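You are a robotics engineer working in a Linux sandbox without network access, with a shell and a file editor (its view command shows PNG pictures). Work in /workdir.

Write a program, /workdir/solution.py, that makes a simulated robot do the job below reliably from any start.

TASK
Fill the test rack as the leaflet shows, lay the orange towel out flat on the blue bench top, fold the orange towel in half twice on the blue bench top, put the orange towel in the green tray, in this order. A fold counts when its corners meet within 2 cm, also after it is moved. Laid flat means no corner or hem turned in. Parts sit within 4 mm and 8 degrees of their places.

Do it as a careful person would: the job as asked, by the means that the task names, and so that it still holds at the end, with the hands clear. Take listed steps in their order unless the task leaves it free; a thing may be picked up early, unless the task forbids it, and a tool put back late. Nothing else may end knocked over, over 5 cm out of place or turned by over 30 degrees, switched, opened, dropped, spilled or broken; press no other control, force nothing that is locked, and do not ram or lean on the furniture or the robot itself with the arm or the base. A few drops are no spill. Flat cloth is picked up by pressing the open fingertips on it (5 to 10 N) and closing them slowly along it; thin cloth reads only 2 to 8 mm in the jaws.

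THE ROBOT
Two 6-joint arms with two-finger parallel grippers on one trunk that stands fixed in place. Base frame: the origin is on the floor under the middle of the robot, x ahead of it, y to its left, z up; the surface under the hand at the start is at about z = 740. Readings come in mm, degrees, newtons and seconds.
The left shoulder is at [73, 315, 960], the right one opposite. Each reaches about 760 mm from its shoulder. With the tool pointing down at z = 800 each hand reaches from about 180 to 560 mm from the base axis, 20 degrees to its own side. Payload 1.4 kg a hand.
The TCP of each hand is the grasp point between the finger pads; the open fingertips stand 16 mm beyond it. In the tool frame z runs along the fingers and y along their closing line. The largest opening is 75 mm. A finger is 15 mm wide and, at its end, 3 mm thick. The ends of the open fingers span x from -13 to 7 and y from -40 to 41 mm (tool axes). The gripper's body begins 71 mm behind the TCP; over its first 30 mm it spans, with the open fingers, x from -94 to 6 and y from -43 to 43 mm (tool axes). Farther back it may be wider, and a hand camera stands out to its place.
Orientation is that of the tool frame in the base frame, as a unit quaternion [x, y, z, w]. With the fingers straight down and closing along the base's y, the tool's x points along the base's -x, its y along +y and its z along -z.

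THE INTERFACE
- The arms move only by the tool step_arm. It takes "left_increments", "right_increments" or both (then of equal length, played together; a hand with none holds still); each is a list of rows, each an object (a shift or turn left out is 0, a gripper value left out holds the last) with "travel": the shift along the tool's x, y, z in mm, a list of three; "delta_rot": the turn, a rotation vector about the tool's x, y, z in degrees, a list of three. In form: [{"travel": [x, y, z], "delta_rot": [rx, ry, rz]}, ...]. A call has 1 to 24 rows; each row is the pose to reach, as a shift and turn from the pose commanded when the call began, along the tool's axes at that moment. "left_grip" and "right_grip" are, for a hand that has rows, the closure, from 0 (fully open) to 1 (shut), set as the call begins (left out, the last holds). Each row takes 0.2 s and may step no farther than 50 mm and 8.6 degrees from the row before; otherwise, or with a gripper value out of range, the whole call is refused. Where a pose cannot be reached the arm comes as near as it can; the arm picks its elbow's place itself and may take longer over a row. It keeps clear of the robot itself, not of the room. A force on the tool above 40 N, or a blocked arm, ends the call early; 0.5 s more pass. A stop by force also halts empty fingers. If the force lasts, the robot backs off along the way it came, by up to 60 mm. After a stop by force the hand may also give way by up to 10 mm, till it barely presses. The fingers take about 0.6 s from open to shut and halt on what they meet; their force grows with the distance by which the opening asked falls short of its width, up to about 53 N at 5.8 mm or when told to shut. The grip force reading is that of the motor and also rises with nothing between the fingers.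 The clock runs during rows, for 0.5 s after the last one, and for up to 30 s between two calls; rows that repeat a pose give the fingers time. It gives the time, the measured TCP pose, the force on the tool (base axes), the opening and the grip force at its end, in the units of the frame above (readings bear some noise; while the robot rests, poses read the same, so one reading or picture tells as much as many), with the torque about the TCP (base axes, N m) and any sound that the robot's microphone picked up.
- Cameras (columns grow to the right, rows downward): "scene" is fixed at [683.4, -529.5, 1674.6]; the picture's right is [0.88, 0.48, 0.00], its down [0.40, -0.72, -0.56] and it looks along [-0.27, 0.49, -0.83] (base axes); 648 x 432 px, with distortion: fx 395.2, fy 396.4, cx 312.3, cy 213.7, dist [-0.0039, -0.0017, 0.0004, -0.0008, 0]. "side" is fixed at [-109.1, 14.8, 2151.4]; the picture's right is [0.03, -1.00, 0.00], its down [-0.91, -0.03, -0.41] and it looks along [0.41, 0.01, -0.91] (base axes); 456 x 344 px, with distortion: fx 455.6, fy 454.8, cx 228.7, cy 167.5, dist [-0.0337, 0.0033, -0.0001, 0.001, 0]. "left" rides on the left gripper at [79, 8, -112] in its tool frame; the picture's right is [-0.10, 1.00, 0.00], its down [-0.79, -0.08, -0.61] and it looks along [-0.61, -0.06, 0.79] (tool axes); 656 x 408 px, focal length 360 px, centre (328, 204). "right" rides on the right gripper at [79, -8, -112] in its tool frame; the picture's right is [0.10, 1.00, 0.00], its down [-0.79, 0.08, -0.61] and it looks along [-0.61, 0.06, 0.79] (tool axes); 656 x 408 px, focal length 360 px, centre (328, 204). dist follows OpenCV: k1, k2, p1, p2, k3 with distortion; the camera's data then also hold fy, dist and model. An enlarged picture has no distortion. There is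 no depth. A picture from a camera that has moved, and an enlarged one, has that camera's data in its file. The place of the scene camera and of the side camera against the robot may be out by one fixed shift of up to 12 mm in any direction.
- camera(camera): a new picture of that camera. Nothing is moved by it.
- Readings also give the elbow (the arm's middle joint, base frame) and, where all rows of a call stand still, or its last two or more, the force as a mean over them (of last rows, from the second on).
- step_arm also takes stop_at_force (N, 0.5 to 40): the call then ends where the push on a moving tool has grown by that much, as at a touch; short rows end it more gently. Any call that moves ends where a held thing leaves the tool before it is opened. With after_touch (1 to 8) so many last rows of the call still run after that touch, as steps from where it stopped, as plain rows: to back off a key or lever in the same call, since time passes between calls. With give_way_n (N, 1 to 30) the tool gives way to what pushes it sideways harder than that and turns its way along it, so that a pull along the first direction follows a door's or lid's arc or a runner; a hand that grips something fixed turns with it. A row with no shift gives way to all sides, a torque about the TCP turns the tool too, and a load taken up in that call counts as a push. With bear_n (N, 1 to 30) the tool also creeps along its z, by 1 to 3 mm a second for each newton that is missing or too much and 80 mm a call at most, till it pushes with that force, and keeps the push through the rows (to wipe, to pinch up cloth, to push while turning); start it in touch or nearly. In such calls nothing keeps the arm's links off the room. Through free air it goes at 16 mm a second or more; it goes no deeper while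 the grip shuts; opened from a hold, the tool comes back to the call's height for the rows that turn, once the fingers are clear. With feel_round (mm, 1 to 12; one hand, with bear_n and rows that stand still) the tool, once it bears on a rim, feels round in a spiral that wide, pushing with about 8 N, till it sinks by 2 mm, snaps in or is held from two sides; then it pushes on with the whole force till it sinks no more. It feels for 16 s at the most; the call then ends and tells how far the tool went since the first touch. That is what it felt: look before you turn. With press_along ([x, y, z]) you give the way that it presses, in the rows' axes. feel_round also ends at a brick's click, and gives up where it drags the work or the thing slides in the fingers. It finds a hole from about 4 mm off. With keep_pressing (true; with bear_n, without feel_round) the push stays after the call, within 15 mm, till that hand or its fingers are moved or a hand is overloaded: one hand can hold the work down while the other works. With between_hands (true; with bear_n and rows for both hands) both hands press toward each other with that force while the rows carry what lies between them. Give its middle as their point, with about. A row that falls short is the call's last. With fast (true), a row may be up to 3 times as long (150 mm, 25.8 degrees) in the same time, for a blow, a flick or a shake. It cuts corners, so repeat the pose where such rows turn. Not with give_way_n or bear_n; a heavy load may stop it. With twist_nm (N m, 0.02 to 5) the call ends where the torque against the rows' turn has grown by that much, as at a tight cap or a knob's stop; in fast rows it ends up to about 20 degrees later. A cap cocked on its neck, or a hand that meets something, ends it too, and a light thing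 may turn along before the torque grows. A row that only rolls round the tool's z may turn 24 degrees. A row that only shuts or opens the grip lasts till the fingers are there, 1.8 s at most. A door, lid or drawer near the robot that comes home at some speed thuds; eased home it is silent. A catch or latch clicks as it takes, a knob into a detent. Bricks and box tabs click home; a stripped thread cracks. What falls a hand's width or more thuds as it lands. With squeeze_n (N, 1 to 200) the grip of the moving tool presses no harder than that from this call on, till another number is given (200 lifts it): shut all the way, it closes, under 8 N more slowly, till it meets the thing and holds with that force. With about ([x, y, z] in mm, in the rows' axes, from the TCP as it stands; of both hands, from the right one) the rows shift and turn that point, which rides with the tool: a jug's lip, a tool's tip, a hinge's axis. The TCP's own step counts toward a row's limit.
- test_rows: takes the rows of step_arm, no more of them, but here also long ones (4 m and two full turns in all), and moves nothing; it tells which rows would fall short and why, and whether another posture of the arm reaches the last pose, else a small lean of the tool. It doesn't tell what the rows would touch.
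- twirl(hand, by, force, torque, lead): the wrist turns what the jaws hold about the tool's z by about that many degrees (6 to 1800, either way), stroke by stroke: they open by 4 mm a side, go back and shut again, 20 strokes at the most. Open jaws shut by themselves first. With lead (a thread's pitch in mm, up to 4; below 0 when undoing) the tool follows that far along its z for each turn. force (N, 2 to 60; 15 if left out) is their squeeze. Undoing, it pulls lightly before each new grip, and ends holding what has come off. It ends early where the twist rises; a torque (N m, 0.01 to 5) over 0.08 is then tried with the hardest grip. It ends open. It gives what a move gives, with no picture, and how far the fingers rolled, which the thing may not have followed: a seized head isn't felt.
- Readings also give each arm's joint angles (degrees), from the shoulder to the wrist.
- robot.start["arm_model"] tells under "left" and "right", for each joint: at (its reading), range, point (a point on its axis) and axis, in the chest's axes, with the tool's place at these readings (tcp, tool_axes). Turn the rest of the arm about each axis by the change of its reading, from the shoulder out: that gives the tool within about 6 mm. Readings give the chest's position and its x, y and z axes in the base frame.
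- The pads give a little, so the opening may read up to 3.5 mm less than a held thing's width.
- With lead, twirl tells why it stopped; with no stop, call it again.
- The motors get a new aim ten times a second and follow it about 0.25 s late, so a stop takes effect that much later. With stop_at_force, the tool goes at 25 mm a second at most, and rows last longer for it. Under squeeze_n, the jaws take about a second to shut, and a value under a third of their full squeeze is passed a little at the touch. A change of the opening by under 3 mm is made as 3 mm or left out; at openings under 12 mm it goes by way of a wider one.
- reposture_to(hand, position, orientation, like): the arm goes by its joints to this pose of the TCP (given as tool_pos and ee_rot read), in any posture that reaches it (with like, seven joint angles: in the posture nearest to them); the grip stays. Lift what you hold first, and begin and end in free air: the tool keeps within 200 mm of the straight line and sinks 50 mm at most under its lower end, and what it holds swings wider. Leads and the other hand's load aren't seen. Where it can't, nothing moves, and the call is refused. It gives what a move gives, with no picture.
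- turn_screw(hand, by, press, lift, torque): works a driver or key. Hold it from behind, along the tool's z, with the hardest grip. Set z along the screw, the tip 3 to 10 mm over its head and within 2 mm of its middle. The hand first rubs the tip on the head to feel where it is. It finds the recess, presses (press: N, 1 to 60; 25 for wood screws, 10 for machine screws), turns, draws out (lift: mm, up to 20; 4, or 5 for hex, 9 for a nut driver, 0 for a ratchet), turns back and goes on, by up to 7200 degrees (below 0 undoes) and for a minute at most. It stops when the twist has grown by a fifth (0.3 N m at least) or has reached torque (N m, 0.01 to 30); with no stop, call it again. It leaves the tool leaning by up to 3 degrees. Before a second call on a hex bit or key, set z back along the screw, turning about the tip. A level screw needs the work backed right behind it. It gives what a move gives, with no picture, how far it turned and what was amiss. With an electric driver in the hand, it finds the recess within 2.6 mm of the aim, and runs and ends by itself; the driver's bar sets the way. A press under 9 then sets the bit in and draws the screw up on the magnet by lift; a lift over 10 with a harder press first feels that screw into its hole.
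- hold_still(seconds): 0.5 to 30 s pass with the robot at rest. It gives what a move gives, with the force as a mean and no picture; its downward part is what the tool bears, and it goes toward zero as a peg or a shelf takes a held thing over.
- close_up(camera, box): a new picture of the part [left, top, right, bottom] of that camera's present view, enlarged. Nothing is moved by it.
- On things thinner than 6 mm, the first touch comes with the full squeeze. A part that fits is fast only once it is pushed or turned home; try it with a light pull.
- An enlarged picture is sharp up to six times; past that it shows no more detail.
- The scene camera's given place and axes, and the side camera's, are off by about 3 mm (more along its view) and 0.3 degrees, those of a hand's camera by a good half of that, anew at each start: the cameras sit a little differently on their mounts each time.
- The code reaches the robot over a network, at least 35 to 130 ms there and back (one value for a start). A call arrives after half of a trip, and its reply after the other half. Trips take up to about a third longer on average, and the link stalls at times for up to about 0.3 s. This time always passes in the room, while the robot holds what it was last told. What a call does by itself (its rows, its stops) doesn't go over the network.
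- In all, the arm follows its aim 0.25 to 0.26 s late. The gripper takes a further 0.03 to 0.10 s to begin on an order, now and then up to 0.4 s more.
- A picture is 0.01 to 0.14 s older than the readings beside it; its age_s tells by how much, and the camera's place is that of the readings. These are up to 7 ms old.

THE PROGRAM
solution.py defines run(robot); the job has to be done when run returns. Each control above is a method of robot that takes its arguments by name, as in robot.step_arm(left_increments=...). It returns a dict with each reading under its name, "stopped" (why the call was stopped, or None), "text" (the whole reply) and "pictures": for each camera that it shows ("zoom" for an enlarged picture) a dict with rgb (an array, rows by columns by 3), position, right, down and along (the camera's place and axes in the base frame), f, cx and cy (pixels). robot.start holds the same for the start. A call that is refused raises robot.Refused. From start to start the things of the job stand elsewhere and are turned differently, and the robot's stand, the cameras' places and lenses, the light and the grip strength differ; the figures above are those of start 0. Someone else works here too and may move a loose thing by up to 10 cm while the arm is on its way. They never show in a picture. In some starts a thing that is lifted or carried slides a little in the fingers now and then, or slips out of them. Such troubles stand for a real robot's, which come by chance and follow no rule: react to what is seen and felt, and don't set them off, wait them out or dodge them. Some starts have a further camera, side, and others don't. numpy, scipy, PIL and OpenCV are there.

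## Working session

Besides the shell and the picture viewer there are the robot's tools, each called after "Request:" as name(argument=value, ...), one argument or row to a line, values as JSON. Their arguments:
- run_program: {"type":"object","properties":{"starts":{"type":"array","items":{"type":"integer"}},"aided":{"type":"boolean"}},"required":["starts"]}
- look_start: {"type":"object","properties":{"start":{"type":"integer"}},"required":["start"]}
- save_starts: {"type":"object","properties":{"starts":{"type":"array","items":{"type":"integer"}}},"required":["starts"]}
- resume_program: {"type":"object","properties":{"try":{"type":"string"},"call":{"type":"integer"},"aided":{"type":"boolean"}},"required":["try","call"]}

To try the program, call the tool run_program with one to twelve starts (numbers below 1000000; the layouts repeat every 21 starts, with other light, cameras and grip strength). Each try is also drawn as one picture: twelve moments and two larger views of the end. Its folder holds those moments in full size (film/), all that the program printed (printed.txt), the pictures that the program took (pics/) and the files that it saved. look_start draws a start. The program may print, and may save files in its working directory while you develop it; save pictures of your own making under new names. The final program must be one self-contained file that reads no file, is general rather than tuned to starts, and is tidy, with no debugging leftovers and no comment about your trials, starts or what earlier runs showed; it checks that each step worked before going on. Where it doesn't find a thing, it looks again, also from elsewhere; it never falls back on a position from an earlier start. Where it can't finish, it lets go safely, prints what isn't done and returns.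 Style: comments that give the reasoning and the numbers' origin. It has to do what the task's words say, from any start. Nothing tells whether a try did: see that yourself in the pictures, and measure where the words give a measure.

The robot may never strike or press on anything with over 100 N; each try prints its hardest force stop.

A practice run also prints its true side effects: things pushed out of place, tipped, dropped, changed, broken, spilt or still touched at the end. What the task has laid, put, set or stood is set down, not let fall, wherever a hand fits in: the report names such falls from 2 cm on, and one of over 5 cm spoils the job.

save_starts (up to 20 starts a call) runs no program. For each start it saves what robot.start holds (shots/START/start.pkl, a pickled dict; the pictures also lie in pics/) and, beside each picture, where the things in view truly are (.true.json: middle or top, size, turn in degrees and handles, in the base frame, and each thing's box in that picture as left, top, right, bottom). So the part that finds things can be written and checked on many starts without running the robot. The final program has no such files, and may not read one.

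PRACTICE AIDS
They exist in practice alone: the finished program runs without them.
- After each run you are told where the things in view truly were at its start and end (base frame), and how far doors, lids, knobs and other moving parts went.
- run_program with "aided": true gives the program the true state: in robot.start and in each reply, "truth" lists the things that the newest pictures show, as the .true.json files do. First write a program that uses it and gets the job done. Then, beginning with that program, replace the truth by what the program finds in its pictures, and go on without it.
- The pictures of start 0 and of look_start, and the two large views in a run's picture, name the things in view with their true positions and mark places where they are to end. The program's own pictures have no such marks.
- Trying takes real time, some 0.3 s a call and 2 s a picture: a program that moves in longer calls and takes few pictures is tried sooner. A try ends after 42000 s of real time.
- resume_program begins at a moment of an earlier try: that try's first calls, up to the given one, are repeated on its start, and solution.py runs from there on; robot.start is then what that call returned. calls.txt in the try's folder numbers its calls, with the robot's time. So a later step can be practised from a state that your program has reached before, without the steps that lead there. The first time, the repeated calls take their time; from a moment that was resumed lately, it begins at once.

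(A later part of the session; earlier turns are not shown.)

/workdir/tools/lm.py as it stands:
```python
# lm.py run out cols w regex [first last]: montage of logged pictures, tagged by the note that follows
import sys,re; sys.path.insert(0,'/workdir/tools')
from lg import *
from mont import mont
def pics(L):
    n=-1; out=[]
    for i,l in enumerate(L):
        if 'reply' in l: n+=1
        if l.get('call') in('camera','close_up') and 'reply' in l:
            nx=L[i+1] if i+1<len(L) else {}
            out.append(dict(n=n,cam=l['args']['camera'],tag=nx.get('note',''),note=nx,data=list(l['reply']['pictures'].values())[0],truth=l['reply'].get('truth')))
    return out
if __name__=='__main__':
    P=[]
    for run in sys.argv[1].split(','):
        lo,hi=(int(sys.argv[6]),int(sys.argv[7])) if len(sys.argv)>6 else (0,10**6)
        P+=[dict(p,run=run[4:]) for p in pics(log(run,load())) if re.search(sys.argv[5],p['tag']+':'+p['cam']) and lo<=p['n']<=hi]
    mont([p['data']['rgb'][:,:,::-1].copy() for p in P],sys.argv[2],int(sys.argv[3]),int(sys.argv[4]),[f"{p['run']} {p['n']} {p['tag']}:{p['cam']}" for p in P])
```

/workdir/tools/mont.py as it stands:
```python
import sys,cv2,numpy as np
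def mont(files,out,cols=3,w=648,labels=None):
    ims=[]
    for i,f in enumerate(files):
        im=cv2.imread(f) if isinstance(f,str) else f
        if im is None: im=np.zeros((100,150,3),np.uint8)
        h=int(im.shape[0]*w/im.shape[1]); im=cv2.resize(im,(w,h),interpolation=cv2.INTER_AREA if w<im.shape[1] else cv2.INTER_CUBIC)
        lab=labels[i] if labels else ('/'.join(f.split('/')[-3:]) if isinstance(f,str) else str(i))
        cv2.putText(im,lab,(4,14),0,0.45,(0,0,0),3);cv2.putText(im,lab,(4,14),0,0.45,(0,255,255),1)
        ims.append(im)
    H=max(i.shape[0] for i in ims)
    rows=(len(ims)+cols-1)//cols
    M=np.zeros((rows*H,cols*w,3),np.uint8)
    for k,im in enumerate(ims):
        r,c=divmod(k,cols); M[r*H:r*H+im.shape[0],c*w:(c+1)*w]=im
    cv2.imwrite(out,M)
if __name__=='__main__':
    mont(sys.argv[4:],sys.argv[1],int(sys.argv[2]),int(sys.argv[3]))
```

```bash
cd /workdir && cat runs/036*/say.txt | cut -c1-200; cd tools; python3 lm.py 036_start115 /workdir/v/p.png 4 400 "snap|own" 0 100
```

```text
[3 370s]   press [('left', 14.5, 20, array([-0.9,  0.7,  8.5]))]
[4 372s]   press [('left', 19.3, 20, array([-0.6,  1. ,  9.6]))]
[5 375s]   closed [('left', 7.4, 43.6)]
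[9 380s] top [[-1, -17, 3], [-10, -18, 8], [18, -265, 152], [18, -249, 120]] tip [  64.5 -226.2  142.3] 7.2 wall 239
[12 384s] end135 [[9, 1, 3], [0, 0, 8], [24, -172, 53], [23, -155, 25]] tip [  71.  -135.7   44.9] 7.2 wall 271
[16 390s] end125 [[9, 1, 3], [0, 0, 8], [25, -164, 54], [22, -145, 25]] tip [  70.7 -125.9   43.8] 7.2 wall 310
[20 396s] end115 [[9, 1, 3], [0, 0, 8], [25, -153, 53], [23, -134, 25]] tip [  70.4 -115.7   43.5] 7.2 wall 374
[24 402s] end105 [[9, 1, 3], [0, 0, 8], [25, -142, 52], [23, -124, 25]] tip [  70.8 -105.5   42.9] 7.2 wall 464
[28 408s] end95 [[9, 1, 3], [0, 0, 8], [26, -133, 54], [23, -115, 25]] tip [ 71.7 -96.4  43.9] 7.2 wall 551
[32 415s] end85 [[9, 1, 3], [0, 0, 8], [26, -122, 53], [22, -103, 25]] tip [ 71.7 -84.5  43.4] 7.2 wall 640
[35 418s] up [[9, 1, 3], [0, 0, 8], [5, -101, 45], [19, -106, 25]] tip [ 68.8 -82.8  75.8] 74.7 wall 654
[38 425s] brushed [[9, 1, 3], [0, 0, 8], [4, 26, 8], [8, 10, 26]] tip [ 67.7 -28.8 137.9] 0.0 wall 681
```

View /workdir/v/p.png

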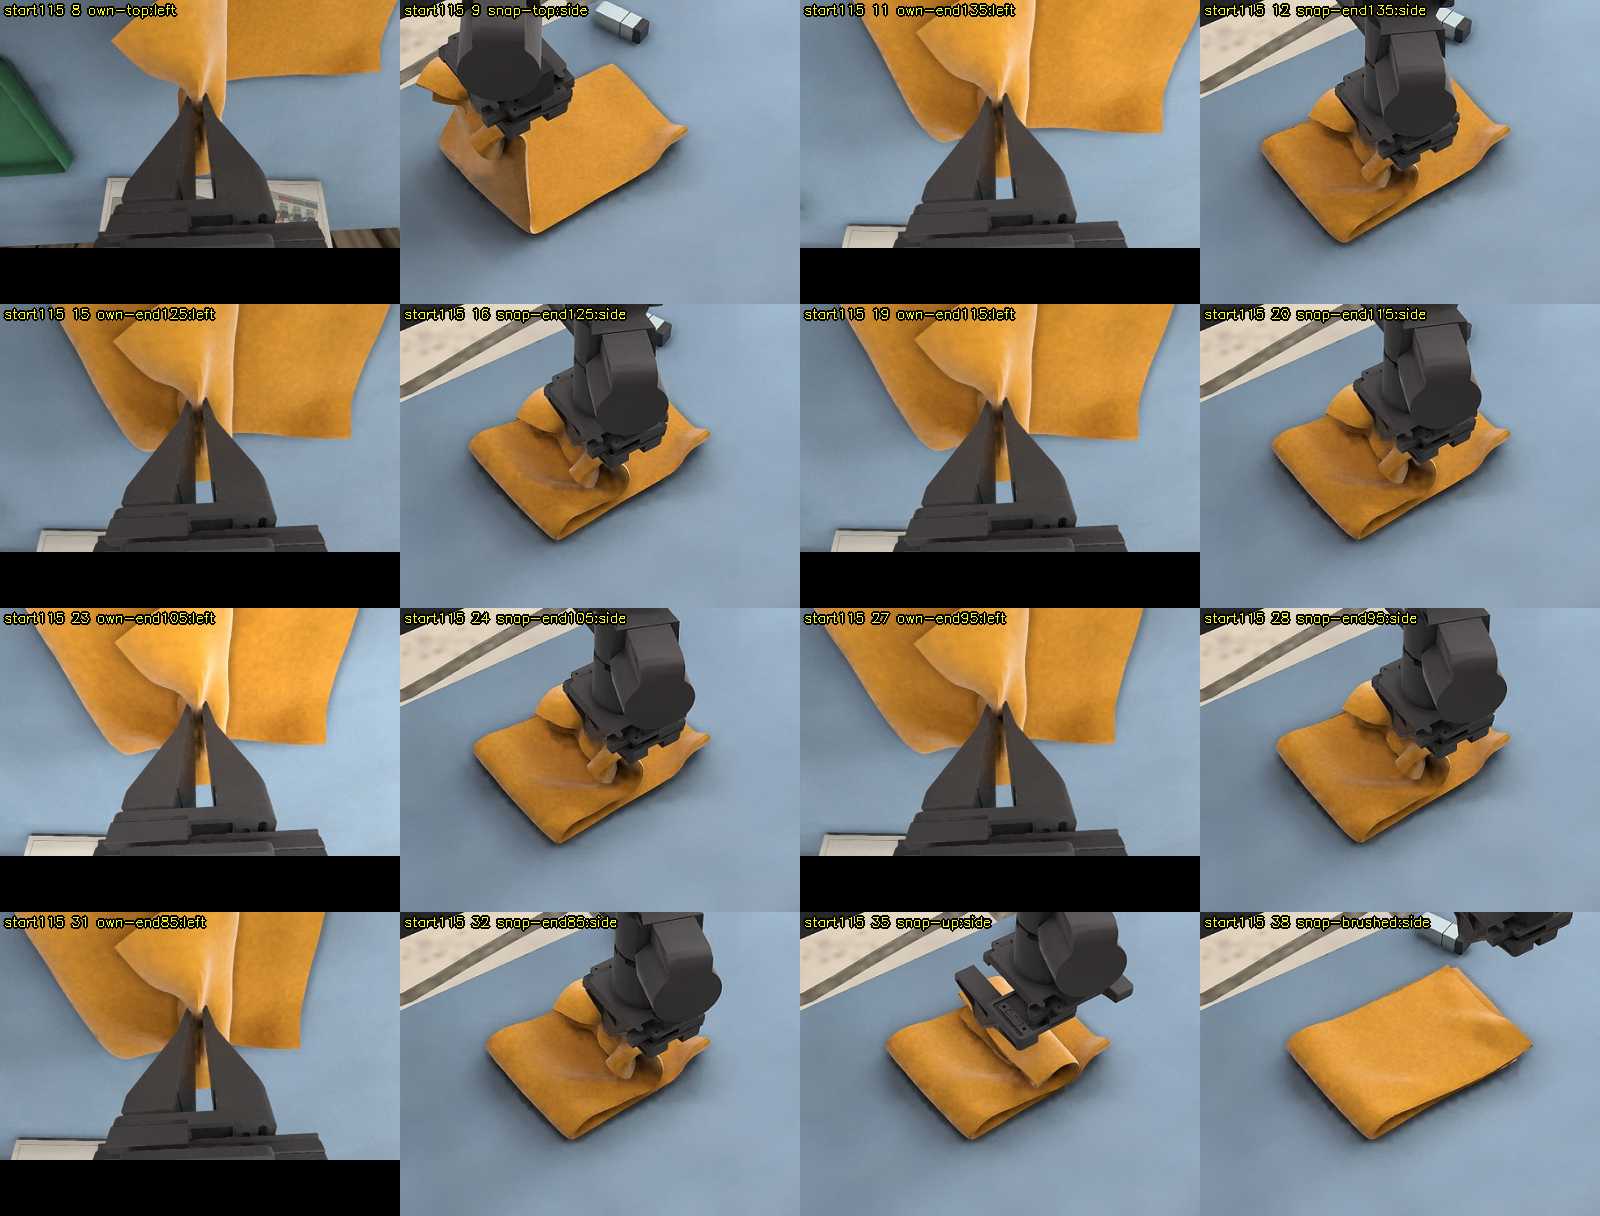

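```bash
cd /workdir; ls; wc -l src/*; cat build.sh; ls runs | tail -20
```

```text
__pycache__
build.sh
exp
pics
runs
shots
solution.py
src
src_016
src_017
start0
tools
v
   171 src/00_head.py
   257 src/10_vision.py
   284 src/20_motion.py
    66 src/30_calibrate.py
   149 src/40_items.py
   355 src/50_bench.py
   279 src/60_rack.py
   397 src/70_cloth.py
   257 src/80_towel.py
   157 src/85_fold.py
    64 src/90_run.py
  2436 total
#!/bin/bash
# build.sh [exp files...] : dev build; build.sh final : final program
cd /workdir
if [ "$1" = final ]; then cat src/*.py | grep -v '# DEV$' > solution.py
else (cat src/*.py | sed 's/^def run(robot)/def main(robot)/'; cat exp/dev.py "$@") > solution.py; fi
python3 -m py_compile solution.py && wc -l solution.py
028_start115
029_start115
030_start115
031_start115
032_start115
033_start115
034_start126
034_start127
034_start128
034_start129
034_start130
034_start131
034_start132
034_start133
034_start134
034_start135
034_start136
034_start137
035_start115
036_start115
```

```bash
cd /workdir; cat src/85_fold*; cat src/90_run*
```

```text
# ------------------------------------------------------------------ folding

def steady_poses(bench, hand, *stations, tilt=0.0):
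    """Poses for the spot and yaw of a pinch and of the stations after it, all with the
    same least lean that reaches them: a change of lean on the way would twist the towel.
    A tilt takes the hand to its right."""
    arm = bench.rig.arms[hand]
    for lean in range(0, 45, 2):
        poses = [touching(spot, rot_z(yaw) @ rot_x(tilt) @ tool_axes(0, lean)) for spot, yaw in stations]
        needed = poses + [shifted(poses[0], -give(hand, poses[0], PRESS) * UP), look_from(poses[0])]
        if all(arm.reaches(pose, 1.5) for pose in needed):
            return poses
    raise Trouble(f"the {hand} hand can't reach the towel where it lies")


def check_unmoved(shift):
    if norm(shift) > 25:
        raise Trouble("the towel is not where it was seen")


def hem_spot(outline, first, second):
    """The spot 22 mm inside the middle of a short hem, which may be bowed, and the yaw
    that faces the towel.  The hem's corners are near two points, given clockwise.
    The upper layer has the shorter way as it is laid, so it gets 3 mm less."""
    first, second = outline.tip(first)[0], outline.tip(second)[0]
    along, middle = unit(second - first), (first + second) / 2 - [DEV["shift"], 0]
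    inward = along[::-1] * [1, -1]
    hem = outline.border[norm(outline.border - middle) < 60]
    if not len(hem):
        raise Trouble("the towel's hem is not straight")
    hem = hem[abs((hem - middle) @ along).argmin()]
    say("hem", first, second, "bow", round((hem - middle) @ inward), "true", np.int32(tw()["own_corners"]).tolist())  # DEV
    return flat(middle + ((hem - middle) @ inward + 22) * inward, BENCH_Z + LAYER), heading(inward) + DEV["skew"]


def fold_lengthwise(bench, place, outline):
    """Lift the flat towel by the middles of its short hems and lay it down with the fold
    ahead.  Its own weight brings the corners together.  The strip is laid far enough to
    the left for the left hand to reach its right end."""
    spots, poses, ends = {}, {}, {}
    for hand, corners in zip(SIDE, outline.corners().reshape(2, 2, 2)):
        view = look_at_spot(bench, hand, *steady_poses(bench, hand, hem_spot(outline, *corners)))
        spots[hand] = hem_spot(view, *corners)
        check_unmoved(spots[hand][0] - hem_spot(outline, *corners)[0])
    gap = norm(spots["left"][0] - spots["right"][0]) + 4
    for hand, side in SIDE.items():
        end = flat([place[0] + 20, max(place[1], 95) + side * gap / 2], BENCH_Z + 20)
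        poses[hand], ends[hand] = steady_poses(bench, hand, spots[hand], (end, -90 * side))
    if len(pinch(bench, poses, 56)) < 2:
        raise Trouble("the hands do not catch the towel's hems")
    hang(bench, ends, X, 135, 190, step=20)
    draw_out(bench, ends, X, 135, 190)
    let_go(bench, list(SIDE), 56)
    return look_over(bench, 2)


def arch(start, end, parts):
    """Stations of the left hand on a half ellipse, 120 mm high.  That is lower than the
    half strip is long, so the other half is never lifted."""
    return [{"left": shifted(blend(start, end, (1 - np.cos(angle)) / 2), 120 * np.sin(angle) * UP)}
            for angle in np.pi * parts]


def fold_across(bench, place, outline):
    """Turn the strip's right end over onto its left end, like a page.

    The hand stays upright, so the end arrives rolled back under the fingers.  Brushed
    open, its corners lie 93 mm beyond them and 43 mm to their side (measured in pictures)."""
    rig = bench.rig
    lying, _, _, seen = flat(outline.corners(), BENCH_Z + 2 * LAYER)
    yaw = heading(lying - seen) - 90
    across, along, _ = rot_z(yaw).T
    view = look_at_spot(bench, "left", *steady_poses(bench, "left", (seen + 10 * (across + along), yaw)), 3)
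    turning = flat(view.tip(seen[:2])[0], BENCH_Z + 2 * LAYER)
    check_unmoved(turning - seen)
    say("turning", seen[:2], turning[:2], "true", np.int32(tw()["own_corners"]).tolist())  # DEV
    shear = 56 * np.sin(np.radians(DEV["skew"]))
    to_end = 49 * across - (85 + shear / 2) * along + 35 * UP
    # The pleat in the jaws draws the strip along by about 15 mm.
    start, end = steady_poses(bench, "left", (turning + 48 * across + (34 + shear / 2) * along, yaw), (lying - 15 * along + to_end, yaw))
    if not pinch(bench, {"left": start}, 56, 9) or rig.arms["left"].width < THICK - 0.5:
        raise Trouble("the left hand does not catch both layers")
    carry(bench, *arch(start, end, np.linspace(0.05, 0.6, 11)), step=30, free=False)
    # Turned a little, the camera sees where the lying end has got to.
    top = rig.arms["left"].goal
    carry(bench, {"left": touching(fingertips_of(top), rot_z(20) @ top[1])}, free=False)
    before = lying  # DEV
    lying = flat(Outline(bench, 3).add(rig.look("left"), in_the_open=True).tip(lying[:2])[0], BENCH_Z + 2 * LAYER)
    note("top")  # DEV
    say("lying", before[:2], lying[:2], "true", np.int32(tw()["own_corners"]).tolist())  # DEV
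    end = touching(lying + to_end, end[1])
    carry(bench, *arch(start, end, np.linspace(0.6, 1, 9)), step=30, free=False)
    check_pinch(rig, ["left"])
    say("tip", fingertips_of(rig.arms["left"].pose) - fingertips_of(end), rig.arms["left"].width)  # DEV
    rig.grip(["left"], MAX_OPENING, 2, squeeze_n=200)
    carry(bench, {"left": shifted(end, 35 * UP)}, free=False)
    snap("hook")  # DEV
    # The four layers are 24 mm high, the rolled end 40 to 48 mm.
    brush = shifted(end, 20 * across)
    carry(bench, {"left": behind(brush, along, 48, 80)}, free=False, left_grip=1)
    carry(bench, *({"left": behind(brush, along, back, height)} for back, height in (
        (45, 27), (-25, 29), (-55, 60), (-55, 140))), step=15, free=False)
    DEV["lying"] = lying  # DEV
    return look_over(bench, 4)


def move_packet(bench, place, outline):
    """Take the packet by its second fold and lay it down in the tray, with that fold leading.

    The hand tilts so that one finger is on the packet and the other on the bench, 8 mm
    beyond it: that catches all layers.  It grips 20 mm off the middle towards the open
    side, where the layers could otherwise slide apart."""
    tray, tilt, opening = see_tray(bench), 20, 60
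    box, way = outline.rectangle()[0], -tray[1][:, 1]

    def spot_in(view):
        local = placed(inverse(box), flat(view.border))
        fold = local[abs(local[:, 0] + 20) < 12, 1].min(initial=0)
        return placed(box, [-20, fold - 8, 0] + opening / 2 * rot_x(tilt)[:, 1]), heading(box[1][:, 0])

    spot = spot_in(look_at_spot(bench, "right", *steady_poses(bench, "right", spot_in(outline), tilt=tilt), 4))
    check_unmoved(spot[0] - spot_in(outline)[0])
    say("nose", spot_in(outline)[0], spot[0])  # DEV
    start, end = steady_poses(bench, "right", spot, (placed(tray, [-22, -66, 34]), heading(tray[1][:, 0])), tilt=tilt)
    if not pinch(bench, {"right": start}, opening):
        raise Trouble("the right hand does not catch the folded towel")
    DEV["mid"] = tray[0] + [0, 100, 60]  # DEV
    # It is peeled off the bench, not dragged, so that the layers stay as they lie.
    carry(bench, *({"right": behind(start, -box[1][:, 1], back, height)} for back, height in ((60, 130), (110, 230))),
          {"right": behind(end, way, 270, 225)}, step=25, free=False)
    draw_out(bench, {"right": end}, way, 195, 270)
    let_go(bench, ["right"], 45)
    see_tray(bench)
    return look_over(bench, 6)


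def has_shape(outline, sides, slack):
    """Whether the towel fills a rectangle with about these sides that lies across the robot's front."""
    box, seen = outline.rectangle()
    return ((abs(seen - sides) < slack).all() and abs(heading(box[1][:, 0])) < 25
            and outline.share * TOWEL.prod() > 0.84 * seen.prod())


def is_strip(bench, outline):
    """The fold is round and the strip comes to lie bowed, which makes it wider than half the towel."""
    return has_shape(outline, [155, 402], [15, 15])


def is_packet(bench, outline):
    return has_shape(outline, [156, 208], [18, 18]) and bench.tray_distance(flat(outline.cells)).min() > 20


def is_in_tray(bench, outline):
    inside = abs(placed(inverse(bench.tray[0]), flat(outline.border))[:, :2]) < TRAY_HALF
    return has_shape(outline, [156, 208], [20, 20]) and inside.all()


# ------------------------------------------------------------------ the job

# Each step with its check; a step starts from the towel's outline and returns the new one.
TOWEL_STEPS = [("laying the towel flat", spread_towel, lambda bench, outline: lies_flat(outline)),
               ("the first fold", fold_lengthwise, is_strip),
               ("the second fold", fold_across, is_packet),
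               ("putting the towel in the tray", move_packet, is_in_tray)]


def do_towel(bench, undone):
    """Go through the towel's steps.  One that fails is repeated if the towel still
    lies as it did before; otherwise the towel is laid out anew."""
    see_tray(bench)
    place, outline = work_place(bench), look_over(bench)
    say("place", place)  # DEV
    done = repeats = 0
    while done < len(TOWEL_STEPS):
        undone[:] = [name for name, _, _ in TOWEL_STEPS[done:]]
        if not in_time(bench):
            raise Trouble("the time is up")
        name, step, check = TOWEL_STEPS[done]
        DEV.update(mid=place + 60 * UP, **(dict(shift=R.choice([3, 6]), skew=R.choice([0, 9, 9, 16, 16])) if done == 1 else {}))  # DEV
        say("STEP", name, DEV["shift"], DEV["skew"])  # DEV
        try:
            outline = step(bench, place, outline)
            report_step(bench, outline, done, place)  # DEV
            if not check(bench, outline):
                raise Trouble(f"{name} has not worked")
            done, repeats = done + 1, 0
        except Trouble as trouble:
            print(f"Trying again: {trouble}.")
            say("TROUBLE", trouble)  # DEV
            put_down(bench, place)
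            outline, repeats = look_over(bench, 2 ** max(done - 1, 0)), repeats + 1
            if done and (repeats > 3 or not TOWEL_STEPS[done - 1][2](bench, outline)):
                done = repeats = 0
    undone.clear()


def run(robot):
    bench, undone = Bench(Rig(robot)), ["filling the rack"] + [name for name, _, _ in TOWEL_STEPS]
    DEV.update(rig=bench.rig, t0=time.time(), bench=bench)  # DEV
    try:
        bench.get_ready()
        say("rack", bench.rack[0], *[arm.errors for arm in bench.rig.arms.values()])  # DEV
        fill_rack(bench)
        undone.pop(0)
        keep("racked")  # DEV
        do_towel(bench, undone)
        undone.append("checking the rack")
        bench.review_rack()
        if len(bench.racked) < len(STEPS):
            fill_rack(bench)
        undone.clear()
    except Trouble as trouble:
        print(f"Giving up: {trouble}.  Not done: {', '.join(undone)}.")
        say("GIVE UP", trouble)  # DEV
        with contextlib.suppress(Trouble):
            free_hands(bench)
    for hand in SIDE:
        with contextlib.suppress(Trouble):
            bench.park(hand)
    say("END", undone)  # DEV
    return bench  # DEV
```

```bash
cd /workdir; cat src/70_cloth*
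```

```text
# ---------------------------------------------------------- seeing the towel

TOWEL = np.array([275.0, 395.0])    # its sides and its thickness, measured in pictures
LAYER = 5.0
FINE = 2.0
PLAN = grid((120, 960), (-640, 860), FINE)


def fine_cell_of(points):
    index = np.rint((points - PLAN[0, 0]) / FINE).astype(int)
    return tuple(np.clip(index, 0, np.array(PLAN.shape[:2]) - 1).T)


def rectangle_round(cells):
    """The pose of the smallest rectangle round some cells, with y along the
    longer side and pointing left, and the rectangle's sides."""
    middle, sides, yaw = cv2.minAreaRect(np.float32(cells))
    yaw = wrap(yaw + (90 if sides[0] > sides[1] else 0), 180)
    return (flat(middle), rot_z(yaw)), np.sort(sides) + FINE / 2


def box_corners(pose, sides):
    """Near left, far left, far right and near right."""
    return placed(pose, flat(sides / 2 * [(-1, 1), (1, 1), (1, -1), (-1, -1)], 0))[:, :2]


class Outline:
    """The towel as seen from above: what a picture shows orange and none
    shows bare, on a map at half the height of so many layers."""

    def __init__(self, bench, layers=1):
        self.z = BENCH_Z + layers * LAYER / 2
        self.orange, self.bare, self.lines = np.zeros((3,) + PLAN.shape[:2], bool)
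        self.on_top = ndimage.binary_erosion(bench.top)[cell_of(PLAN)]
        self.cells = self.border = np.zeros((0, 2))
        self.sure = np.zeros(0, bool)   # which points of the border have bare ground beside them

    def add(self, picture, in_the_open=False):
        """Take in a picture.  `in_the_open` says that nothing stands between
        its camera and the towel, so that shadows count as bare too."""
        note("outline")  # DEV
        points = flat(PLAN, self.z)
        pixels, seen = picture.project(points), picture.sees(points)
        orange = seen & (sample(picture.colours["orange"], pixels) > 0.5)
        self.orange |= orange
        # A hem that lies on the cloth is 8 to 15 % darker than its surroundings, the weave 3 % at most.
        light = cv2.GaussianBlur(np.log(sample(picture.smooth[..., 0], pixels) + 4), (0, 0), 0.8)
        darker = cv2.morphologyEx(light, cv2.MORPH_BLACKHAT, cv2.getStructuringElement(cv2.MORPH_ELLIPSE, (9, 9)))
        self.lines |= (darker > 0.06) & ndimage.binary_erosion(ndimage.binary_closing(orange, iterations=2), iterations=3)
        bare = ~orange if in_the_open else sample(picture.colours["bench"] + picture.colours["green"], pixels) > 0.5
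        self.bare |= seen & bare
        mask = ndimage.binary_closing(self.orange & ~self.bare & self.on_top, iterations=2)
        mask = ndimage.binary_fill_holes(largest_patch(ndimage.binary_opening(mask)))
        if mask.sum() > 100:
            border = max(cv2.findContours(np.uint8(mask), cv2.RETR_EXTERNAL, cv2.CHAIN_APPROX_NONE)[0], key=len)
            border = tuple(border[:, 0, ::-1].T)
            self.cells, self.border = PLAN[mask], PLAN[border]
            disc = np.float32(norm(grid((-30, 31), (-30, 31), FINE)) <= 30)
            self.covered = cv2.filter2D(np.float32(mask), -1, disc / disc.sum())[border]
            self.sure = ndimage.binary_dilation((self.bare | ~self.on_top) & ~mask, iterations=6)[border]
        return self

    @property
    def share(self):
        """The share of the flat towel's area that it covers."""
        return len(self.cells) * FINE ** 2 / TOWEL.prod()

    def tips(self):
        """The points at which the outline comes to a tip, the sharpest first.
        At a true corner a quarter of the ground within 30 mm is covered."""
        covered = np.where(self.sure, self.covered, 1)
        return [self.border[k] for k in np.argsort(covered) if covered[k] < 0.4
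                and k == np.where(norm(self.border - self.border[k]) < 25, covered, 1).argmin()]

    def tip(self, near):
        """The tip nearest a point, and the direction of its bisector into the towel."""
        tip = min(self.tips(), key=lambda tip: norm(tip - near), default=None)
        if tip is None or norm(tip - near) > 110:
            raise Trouble("the towel's corner is not where it was")
        inward = unit(self.cells[norm(self.cells - tip) < 45].mean(0) - tip)
        close = self.border[norm(self.border - tip) < 10]
        return close[close @ inward < (close @ inward).min() + FINE].mean(0), inward

    def hem_share(self, start, end, slack):
        """On what share of the way from one point to another a hem shows.  It
        may be bowed, and pass the second point by `slack`."""
        edges = self.lines.copy()
        edges[fine_cell_of(self.border)] = True
        edges = ndimage.binary_dilation(edges, iterations=2)
        along, across = np.linspace(0.08, 0.8, 50)[:, None], unit(end - start)[::-1] * [1, -1]
        return max(edges[fine_cell_of(start + along * (end - start + miss * across)
                                      + 4 * along * (1 - along) * bow * across)].mean()
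                   for miss in np.arange(-slack, slack + 1, 5) for bow in range(-24, 25, 4))

    def rectangle(self):
        return rectangle_round(self.border)

    def corners(self):
        """Its near left, far left, far right and near right tip."""
        return np.array([self.tip(corner)[0] for corner in box_corners(*self.rectangle())])


def see_towel(bench, hands, layers=1):
    """The towel's outline, from the fixed cameras and from as many views of
    these hands as it takes to have seen all of it from near, with bare ground
    all round it, except where the other hand holds it."""
    rig, outline, close = bench.rig, Outline(bench, layers), np.zeros(PLAN.shape[:2], bool)
    for camera in rig.fixed:
        outline.add(rig.look(camera))
    used = {hand: np.zeros(len(viewpoints(hand)[0])) for hand in hands}
    searched = flat(CELLS[::12, ::12][bench.top[::12, ::12]])
    for _ in range(5):
        if len(outline.border):
            wanted = ~outline.sure | ~close[fine_cell_of(outline.border)]
            for hand in set(SIDE) - set(hands):
                wanted &= norm(outline.border - rig.arms[hand].goal[0][:2]) > 150
            if wanted.mean() < 0.08:
                break
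            points, weights = flat(outline.border[::8]), np.where(wanted[::8], 1, 0.1)
        else:
            points, weights = searched, np.ones(len(searched))
        scores = {hand: bench.views(hand, points, 560, 45) @ weights / (1 + used[hand]) / (
            1 + norm(viewpoints(hand)[0] - rig.arms[hand].goal[0]) / 2000) for hand in hands}
        for hand in sorted(hands, key=lambda hand: -scores[hand].max()):
            if OTHER[hand] in hands:
                bench.park(OTHER[hand])
            best = bench.go_to_view(hand, scores[hand])
            if best is not None:
                used[hand] += norm(viewpoints(hand)[0] - viewpoints(hand)[0][best]) < 100
                picture = rig.look(hand)
                outline.add(picture)
                close |= picture.sees(flat(PLAN))
                break
    if not len(outline.border):
        raise Trouble("the towel is not to be seen")
    bench.towel[:] = False
    bench.towel[cell_of(outline.cells)] = True
    return outline


def look_over(bench, layers=1):
    """The outline of the towel that lies free; both hands end parked."""
    outline = see_towel(bench, list(SIDE), layers)
    for hand in SIDE:
        bench.park(hand)
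    return outline


def find_tray(picture):
    """The tray's pose, or None if the picture does not show enough of it.  Its ground plan is
    green at the height of its rim and covers the bench; the towel may part it into pieces."""
    green, orange, bare = (sample(picture.colours[colour], picture.project(flat(PLAN, z))) > 0.5 for colour, z in (
        ("green", TRAY_TOP - 1), ("orange", TRAY_TOP - 1), ("bench", BENCH_Z + 1)))
    covered = ~ndimage.binary_dilation(bare) & picture.sees(flat(PLAN)) & picture.sees(flat(PLAN, TRAY_TOP))
    pieces = ndimage.label(ndimage.binary_dilation((green | orange) & covered, iterations=7))[0] * (green & covered)
    if pieces.any():
        pose, sides = rectangle_round(PLAN[pieces == np.bincount(pieces[pieces > 0]).argmax()])
        say("tray", pose[0], heading(pose[1][:, 0]), sides)  # DEV
        if (abs(sides - 2 * TRAY_HALF) < 9).all():
            return pose
    return None


def see_tray(bench):
    """Measure where the tray stands; it is looked for where it was, then all over the right half."""
    bench.park("left")
    around = box_corners(bench.tray[0], 2 * TRAY_HALF + 50)
    for points in (around, CELLS[::12, ::12][(bench.top & (CELLS[..., 1] < 100))[::12, ::12]]):
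        for picture in bench.scan("right", flat(np.repeat(points, 3, axis=0)), 700, 40, 3):
            note("tray")  # DEV
            pose = find_tray(picture)
            if pose is not None:
                bench.tray = pose, TRAY_HALF, 10
                return pose
    raise Trouble("the tray is not to be seen")


# -------------------------------------------------------- handling the towel

PRESS = 7.5         # the middle of the brief's 5 to 10 N
FINGER_END = np.array([2.0, 0, 16])


def touching(spot, axes):
    """The pose at which the fingertips are at a spot."""
    return spot - axes @ FINGER_END, axes


def fingertips_of(pose):
    return placed(pose, FINGER_END)


def give(hand, pose, force):
    """How far the soft arm must be sent past a contact to press with a force.
    It yields 1 mm for each newton at 325 mm from its shoulder."""
    return force * max(norm(pose[0][:2] - shoulder(hand)[:2]) / 325, 0.9) ** 2


def yaw_of(pose):
    return heading(np.cross(pose[1][:, 1], UP))


def leaning(bench, hand, pose):
    """The pose, leaned along the arm (or, failing that, also turned in line with it)
    by as little as brings it within reach and keeps the hand's body off the leaflet."""
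    spot = fingertips_of(pose)
    out, gap = unit(flat(spot - shoulder(hand), 0)), min(12, bench.leaflet_distance(spot) - 15)
    for turned in np.linspace(0, wrap(heading(out) - yaw_of(pose)), 21):
        for lean in sorted(range(-30, 91, 2), key=abs):
            leaned = touching(spot, turn(lean * np.cross(out, UP)) @ rot_z(turned) @ pose[1])
            if (bench.rig.arms[hand].reaches(leaned, 1)
                    and bench.leaflet_distance(placed(leaned, hand_points(0))).min() > gap):
                return leaned
    raise Trouble(f"the {hand} hand can't reach {spot.round()}")


def carry(bench, *stations, step=40.0, **options):
    """Take one hand, or both in step, through stations: poses by hand."""
    last = {hand: bench.rig.arms[hand].goal for hand in stations[0]}
    paths = {hand: [pose] for hand, pose in last.items()}
    for station in stations:
        count = max(len(line(last[hand], station[hand], step)) for hand in last)
        for hand, path in paths.items():
            path += [leaning(bench, hand, blend(last[hand], station[hand], (k + 1) / count)) for k in range(count)]
        last = station
    bench.rig.play({hand: eased(path)[1:] for hand, path in paths.items()}, **options)


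def plan_touch(bench, hand, spot, yaw, opening, drag=0):
    """The pose with both fingertips on a spot, from which they can be moved on by `drag`,
    whose yaw is nearest the one wanted and which leans least; None if there is none."""
    arm = bench.rig.arms[hand]
    choices = itertools.product(yaw + np.arange(-180, 180, 10), (0, 8, 16, 24, 32, 40, -10))
    out = heading(spot - shoulder(hand))
    for turned, lean in sorted(choices, key=lambda c: abs(wrap(c[0] - yaw)) + abs(c[1])
                               + 0.05 * abs(wrap(c[0] - out))):
        pose = touching(spot, tool_axes(turned, lean))
        touches = pose, shifted(pose, drag)
        needed = [shifted(touch, -give(hand, touch, PRESS) * UP) for touch in touches] + [look_from(pose)]
        if (all(arm.reaches(end, 2) for end in needed) and bench.room(hand, look_from(pose)) > 5
                and all(bench.room(hand, touch, opening) > 5 for touch in touches)):
            return pose
    return None


def look_from(pose):
    """From here the camera sees 50 mm all round the spot, past the open fingers."""
    return shifted(pose, -100 * pose[1][:, 2])


def look_at_spot(bench, hand, pose, layers=1):
    """The towel's outline as a hand sees it from just before it touches.  What
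    is left of the hand's errors is then the same in the look and the touch."""
    bench.travel(hand, look_from(pose), MAX_OPENING)
    return Outline(bench, layers).add(bench.rig.look(hand), in_the_open=True)


def press(bench, poses, force, **options):
    """Bring the fingertips down on their spots.  Where they meet something
    much sooner or later than expected, the aim is set right."""
    rig, depths = bench.rig, {hand: give(hand, pose, force) for hand, pose in poses.items()}
    carry(bench, {hand: shifted(pose, 20 * UP) for hand, pose in poses.items()},
          {hand: shifted(pose, -depths[hand] * UP) for hand, pose in poses.items()}, step=15, free=False, **options)
    for _ in range(2):
        past = {hand: rig.arms[hand].pose[0][2] - rig.arms[hand].goal[0][2] for hand in poses}
        errors = {hand: past[hand] - np.clip(past[hand], depths[hand], 1.4 * depths[hand]) for hand in poses}
        say("  press", [(hand, round(float(past[hand]), 1), round(depths[hand]), rig.arms[hand].force) for hand in poses])  # DEV
        if all(abs(errors[hand]) < 0.25 * depths[hand] for hand in poses):
            break
        carry(bench, {hand: shifted(rig.arms[hand].goal, errors[hand] * UP) for hand in poses}, free=False)


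def pinch(bench, poses, opening, force=PRESS):
    """Press the fingertips on the towel and close them; returns the hands that caught it."""
    rig = bench.rig
    press(bench, poses, force, **{f"{hand}_grip": 1 - opening / MAX_OPENING for hand in poses})
    rig.grip(poses, 0, 6, squeeze_n=45)
    say("  closed", [(hand, rig.arms[hand].width, rig.reply[hand + "_gripper_force"]) for hand in poses])  # DEV
    missed = [hand for hand in poses if not holds_cloth(rig.arms[hand])]
    if missed:
        rig.grip(missed, opening)
    for _ in range(2):
        with contextlib.suppress(Trouble):      # the robot stops if the cloth slips out
            carry(bench, {hand: shifted(pose, 15 * UP) for hand, pose in poses.items()}, step=15, free=False)
            break
    return [hand for hand in poses if hand not in missed and holds_cloth(rig.arms[hand])]


def holds_cloth(arm):
    return 1.7 < arm.width < 30     # the brief: cloth reads 2 mm or more


def check_pinch(rig, hands):
    for hand in hands:
        if not holds_cloth(rig.arms[hand]):
            raise Trouble(f"the {hand} hand does not hold the towel")


def pinch_corner(bench, hand, outline, near, turned=0, tries=((34, 56), (42, 56), (42, 72))):
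    """Pinch the towel's corner that lies near a point, trying pairs of inset and opening.  Closing
    across the bisector folds the tip into the jaws, so that no flap hangs beside them."""
    arm = bench.rig.arms[hand]
    for inset, opening in tries:
        for looks in range(4):
            near, inward = outline.tip(near)
            pose = plan_touch(bench, hand, flat(near + inset * inward, BENCH_Z + LAYER), heading(inward) + turned, opening)
            if pose is None:
                raise Trouble(f"the {hand} hand can't get at the towel's corner")
            if looks and norm(look_from(pose)[0] - arm.goal[0]) < 40 and norm(turn_of(pose[1] @ arm.goal[1].T)) < 45:
                break
            outline = look_at_spot(bench, hand, pose)
        note("pinch", hand=hand, tip=near, inward=inward, pose=pose, opening=opening)  # DEV
        own = norm(np.array(tw()["own_corners"])[:, :2] - near)  # DEV
        caught = pinch(bench, {hand: pose}, opening)
        say("pinch", hand, "corner", own.argmin(), round(own.min()), "inset", inset, "open", opening, "in", round(heading(inward)), "yaw", round(yaw_of(pose)), "lean", round(np.degrees(np.arccos(min(1, -pose[1][2, 2])))), "w", arm.width, bool(caught))  # DEV
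        if caught:
            return
    raise Trouble(f"the {hand} hand does not catch the towel's corner")


def tighten(bench, longest):
    """Move the hands apart until the cloth between them holds them back;
    returns the gap between their fingertips."""
    arms = bench.rig.arms
    while True:
        sent, gap = (np.subtract(*(fingertips_of(getattr(arm, name)) for arm in arms.values())) for name in ("goal", "pose"))
        say("  tighten", round(norm(sent)), round(norm(gap)))  # DEV
        if norm(sent) - norm(gap) > 14 or norm(gap) > longest:
            return norm(gap)
        carry(bench, {hand: shifted(arm.goal, 12 * SIDE[hand] * unit(sent)) for hand, arm in arms.items()}, free=False)
        check_pinch(bench.rig, SIDE)


def behind(pose, way, back, height):
    """The pose moved back against the way, with its fingertips at a height."""
    return touching(flat(fingertips_of(pose) - back * way, BENCH_Z + height), pose[1])


def hang(bench, ends, way, length, run, step=40.0):
    """Lift the towel, which reaches `length` below the hands, clear of the
    bench, at the place from where it will be drawn along `way` to the `ends`."""
    start = {hand: behind(pose, way, run, length + 30) for hand, pose in ends.items()}
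    risen = {hand: blend(bench.rig.arms[hand].goal, pose, 0.3) for hand, pose in start.items()}
    carry(bench, {hand: behind(pose, way, 0, length) for hand, pose in risen.items()}, start, step=step, free=False)
    check_pinch(bench.rig, ends)


def draw_out(bench, ends, way, length, run):
    """Lower the hanging towel and draw it along `way`, so that it trails behind
    the hands.  They sink slowly at first: slack would let the hem turn under."""
    def station(pose, part):
        low = fingertips_of(pose)[2] - BENCH_Z
        return behind(pose, way, (run - 30) * (1 - part), length - (length - low) * part * (0.35 + 0.65 * part))

    snap("hang")  # DEV
    parts = np.linspace(0, 1, int(np.hypot(run, length) / 22))
    carry(bench, *({hand: station(pose, part) for hand, pose in ends.items()} for part in parts), step=30, free=False)
    check_pinch(bench.rig, ends)
    snap("laid")  # DEV


def let_go(bench, hands, opening=MAX_OPENING):
    """Open the jaws and draw the fingers back along themselves."""
    rig = bench.rig
    rig.grip(hands, opening, 2, squeeze_n=200)
    back = {hand: shifted(rig.arms[hand].goal, -45 * rig.arms[hand].goal[1][:, 2]) for hand in hands}
    carry(bench, back, {hand: shifted(pose, 50 * UP) for hand, pose in back.items()}, step=25, free=False)


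def put_down(bench, place):
    """After trouble: lay down what the hands still hold, about the work place,
    and park them.  Returns the spots at which they were."""
    rig = bench.rig
    for hand, arm in rig.arms.items():
        if arm.astray:
            with contextlib.suppress(Trouble):
                rig.jump(hand, shifted(arm.pose, 10 * UP))
    ends = {}
    for hand, arm in rig.arms.items():
        spot = fingertips_of(arm.goal)
        if holds_cloth(arm) and spot[2] > BENCH_Z + 60:
            ends[hand] = held_at(np.clip(spot, place - [60, 170, 0], place + [80, 250, 0]), 30, yaw_of(arm.goal))
    if ends:
        with contextlib.suppress(Trouble):
            carry(bench, {hand: (at_height(pose[0], rig.arms[hand].goal[0][2]), pose[1]) for hand, pose in ends.items()},
                  ends, step=30, free=False)
    spots = [fingertips_of(arm.goal) for arm in rig.arms.values()]
    for hand, arm in rig.arms.items():
        with contextlib.suppress(Trouble):
            rig.grip([hand], MAX_OPENING, 2, squeeze_n=200)
            carry(bench, {hand: (at_height(arm.goal[0], max(arm.goal[0][2], BENCH_Z + 130)), arm.goal[1])}, free=False)
    for hand in SIDE:
        with contextlib.suppress(Trouble):
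            bench.travel(hand, PARKED[hand])
    return spots
```

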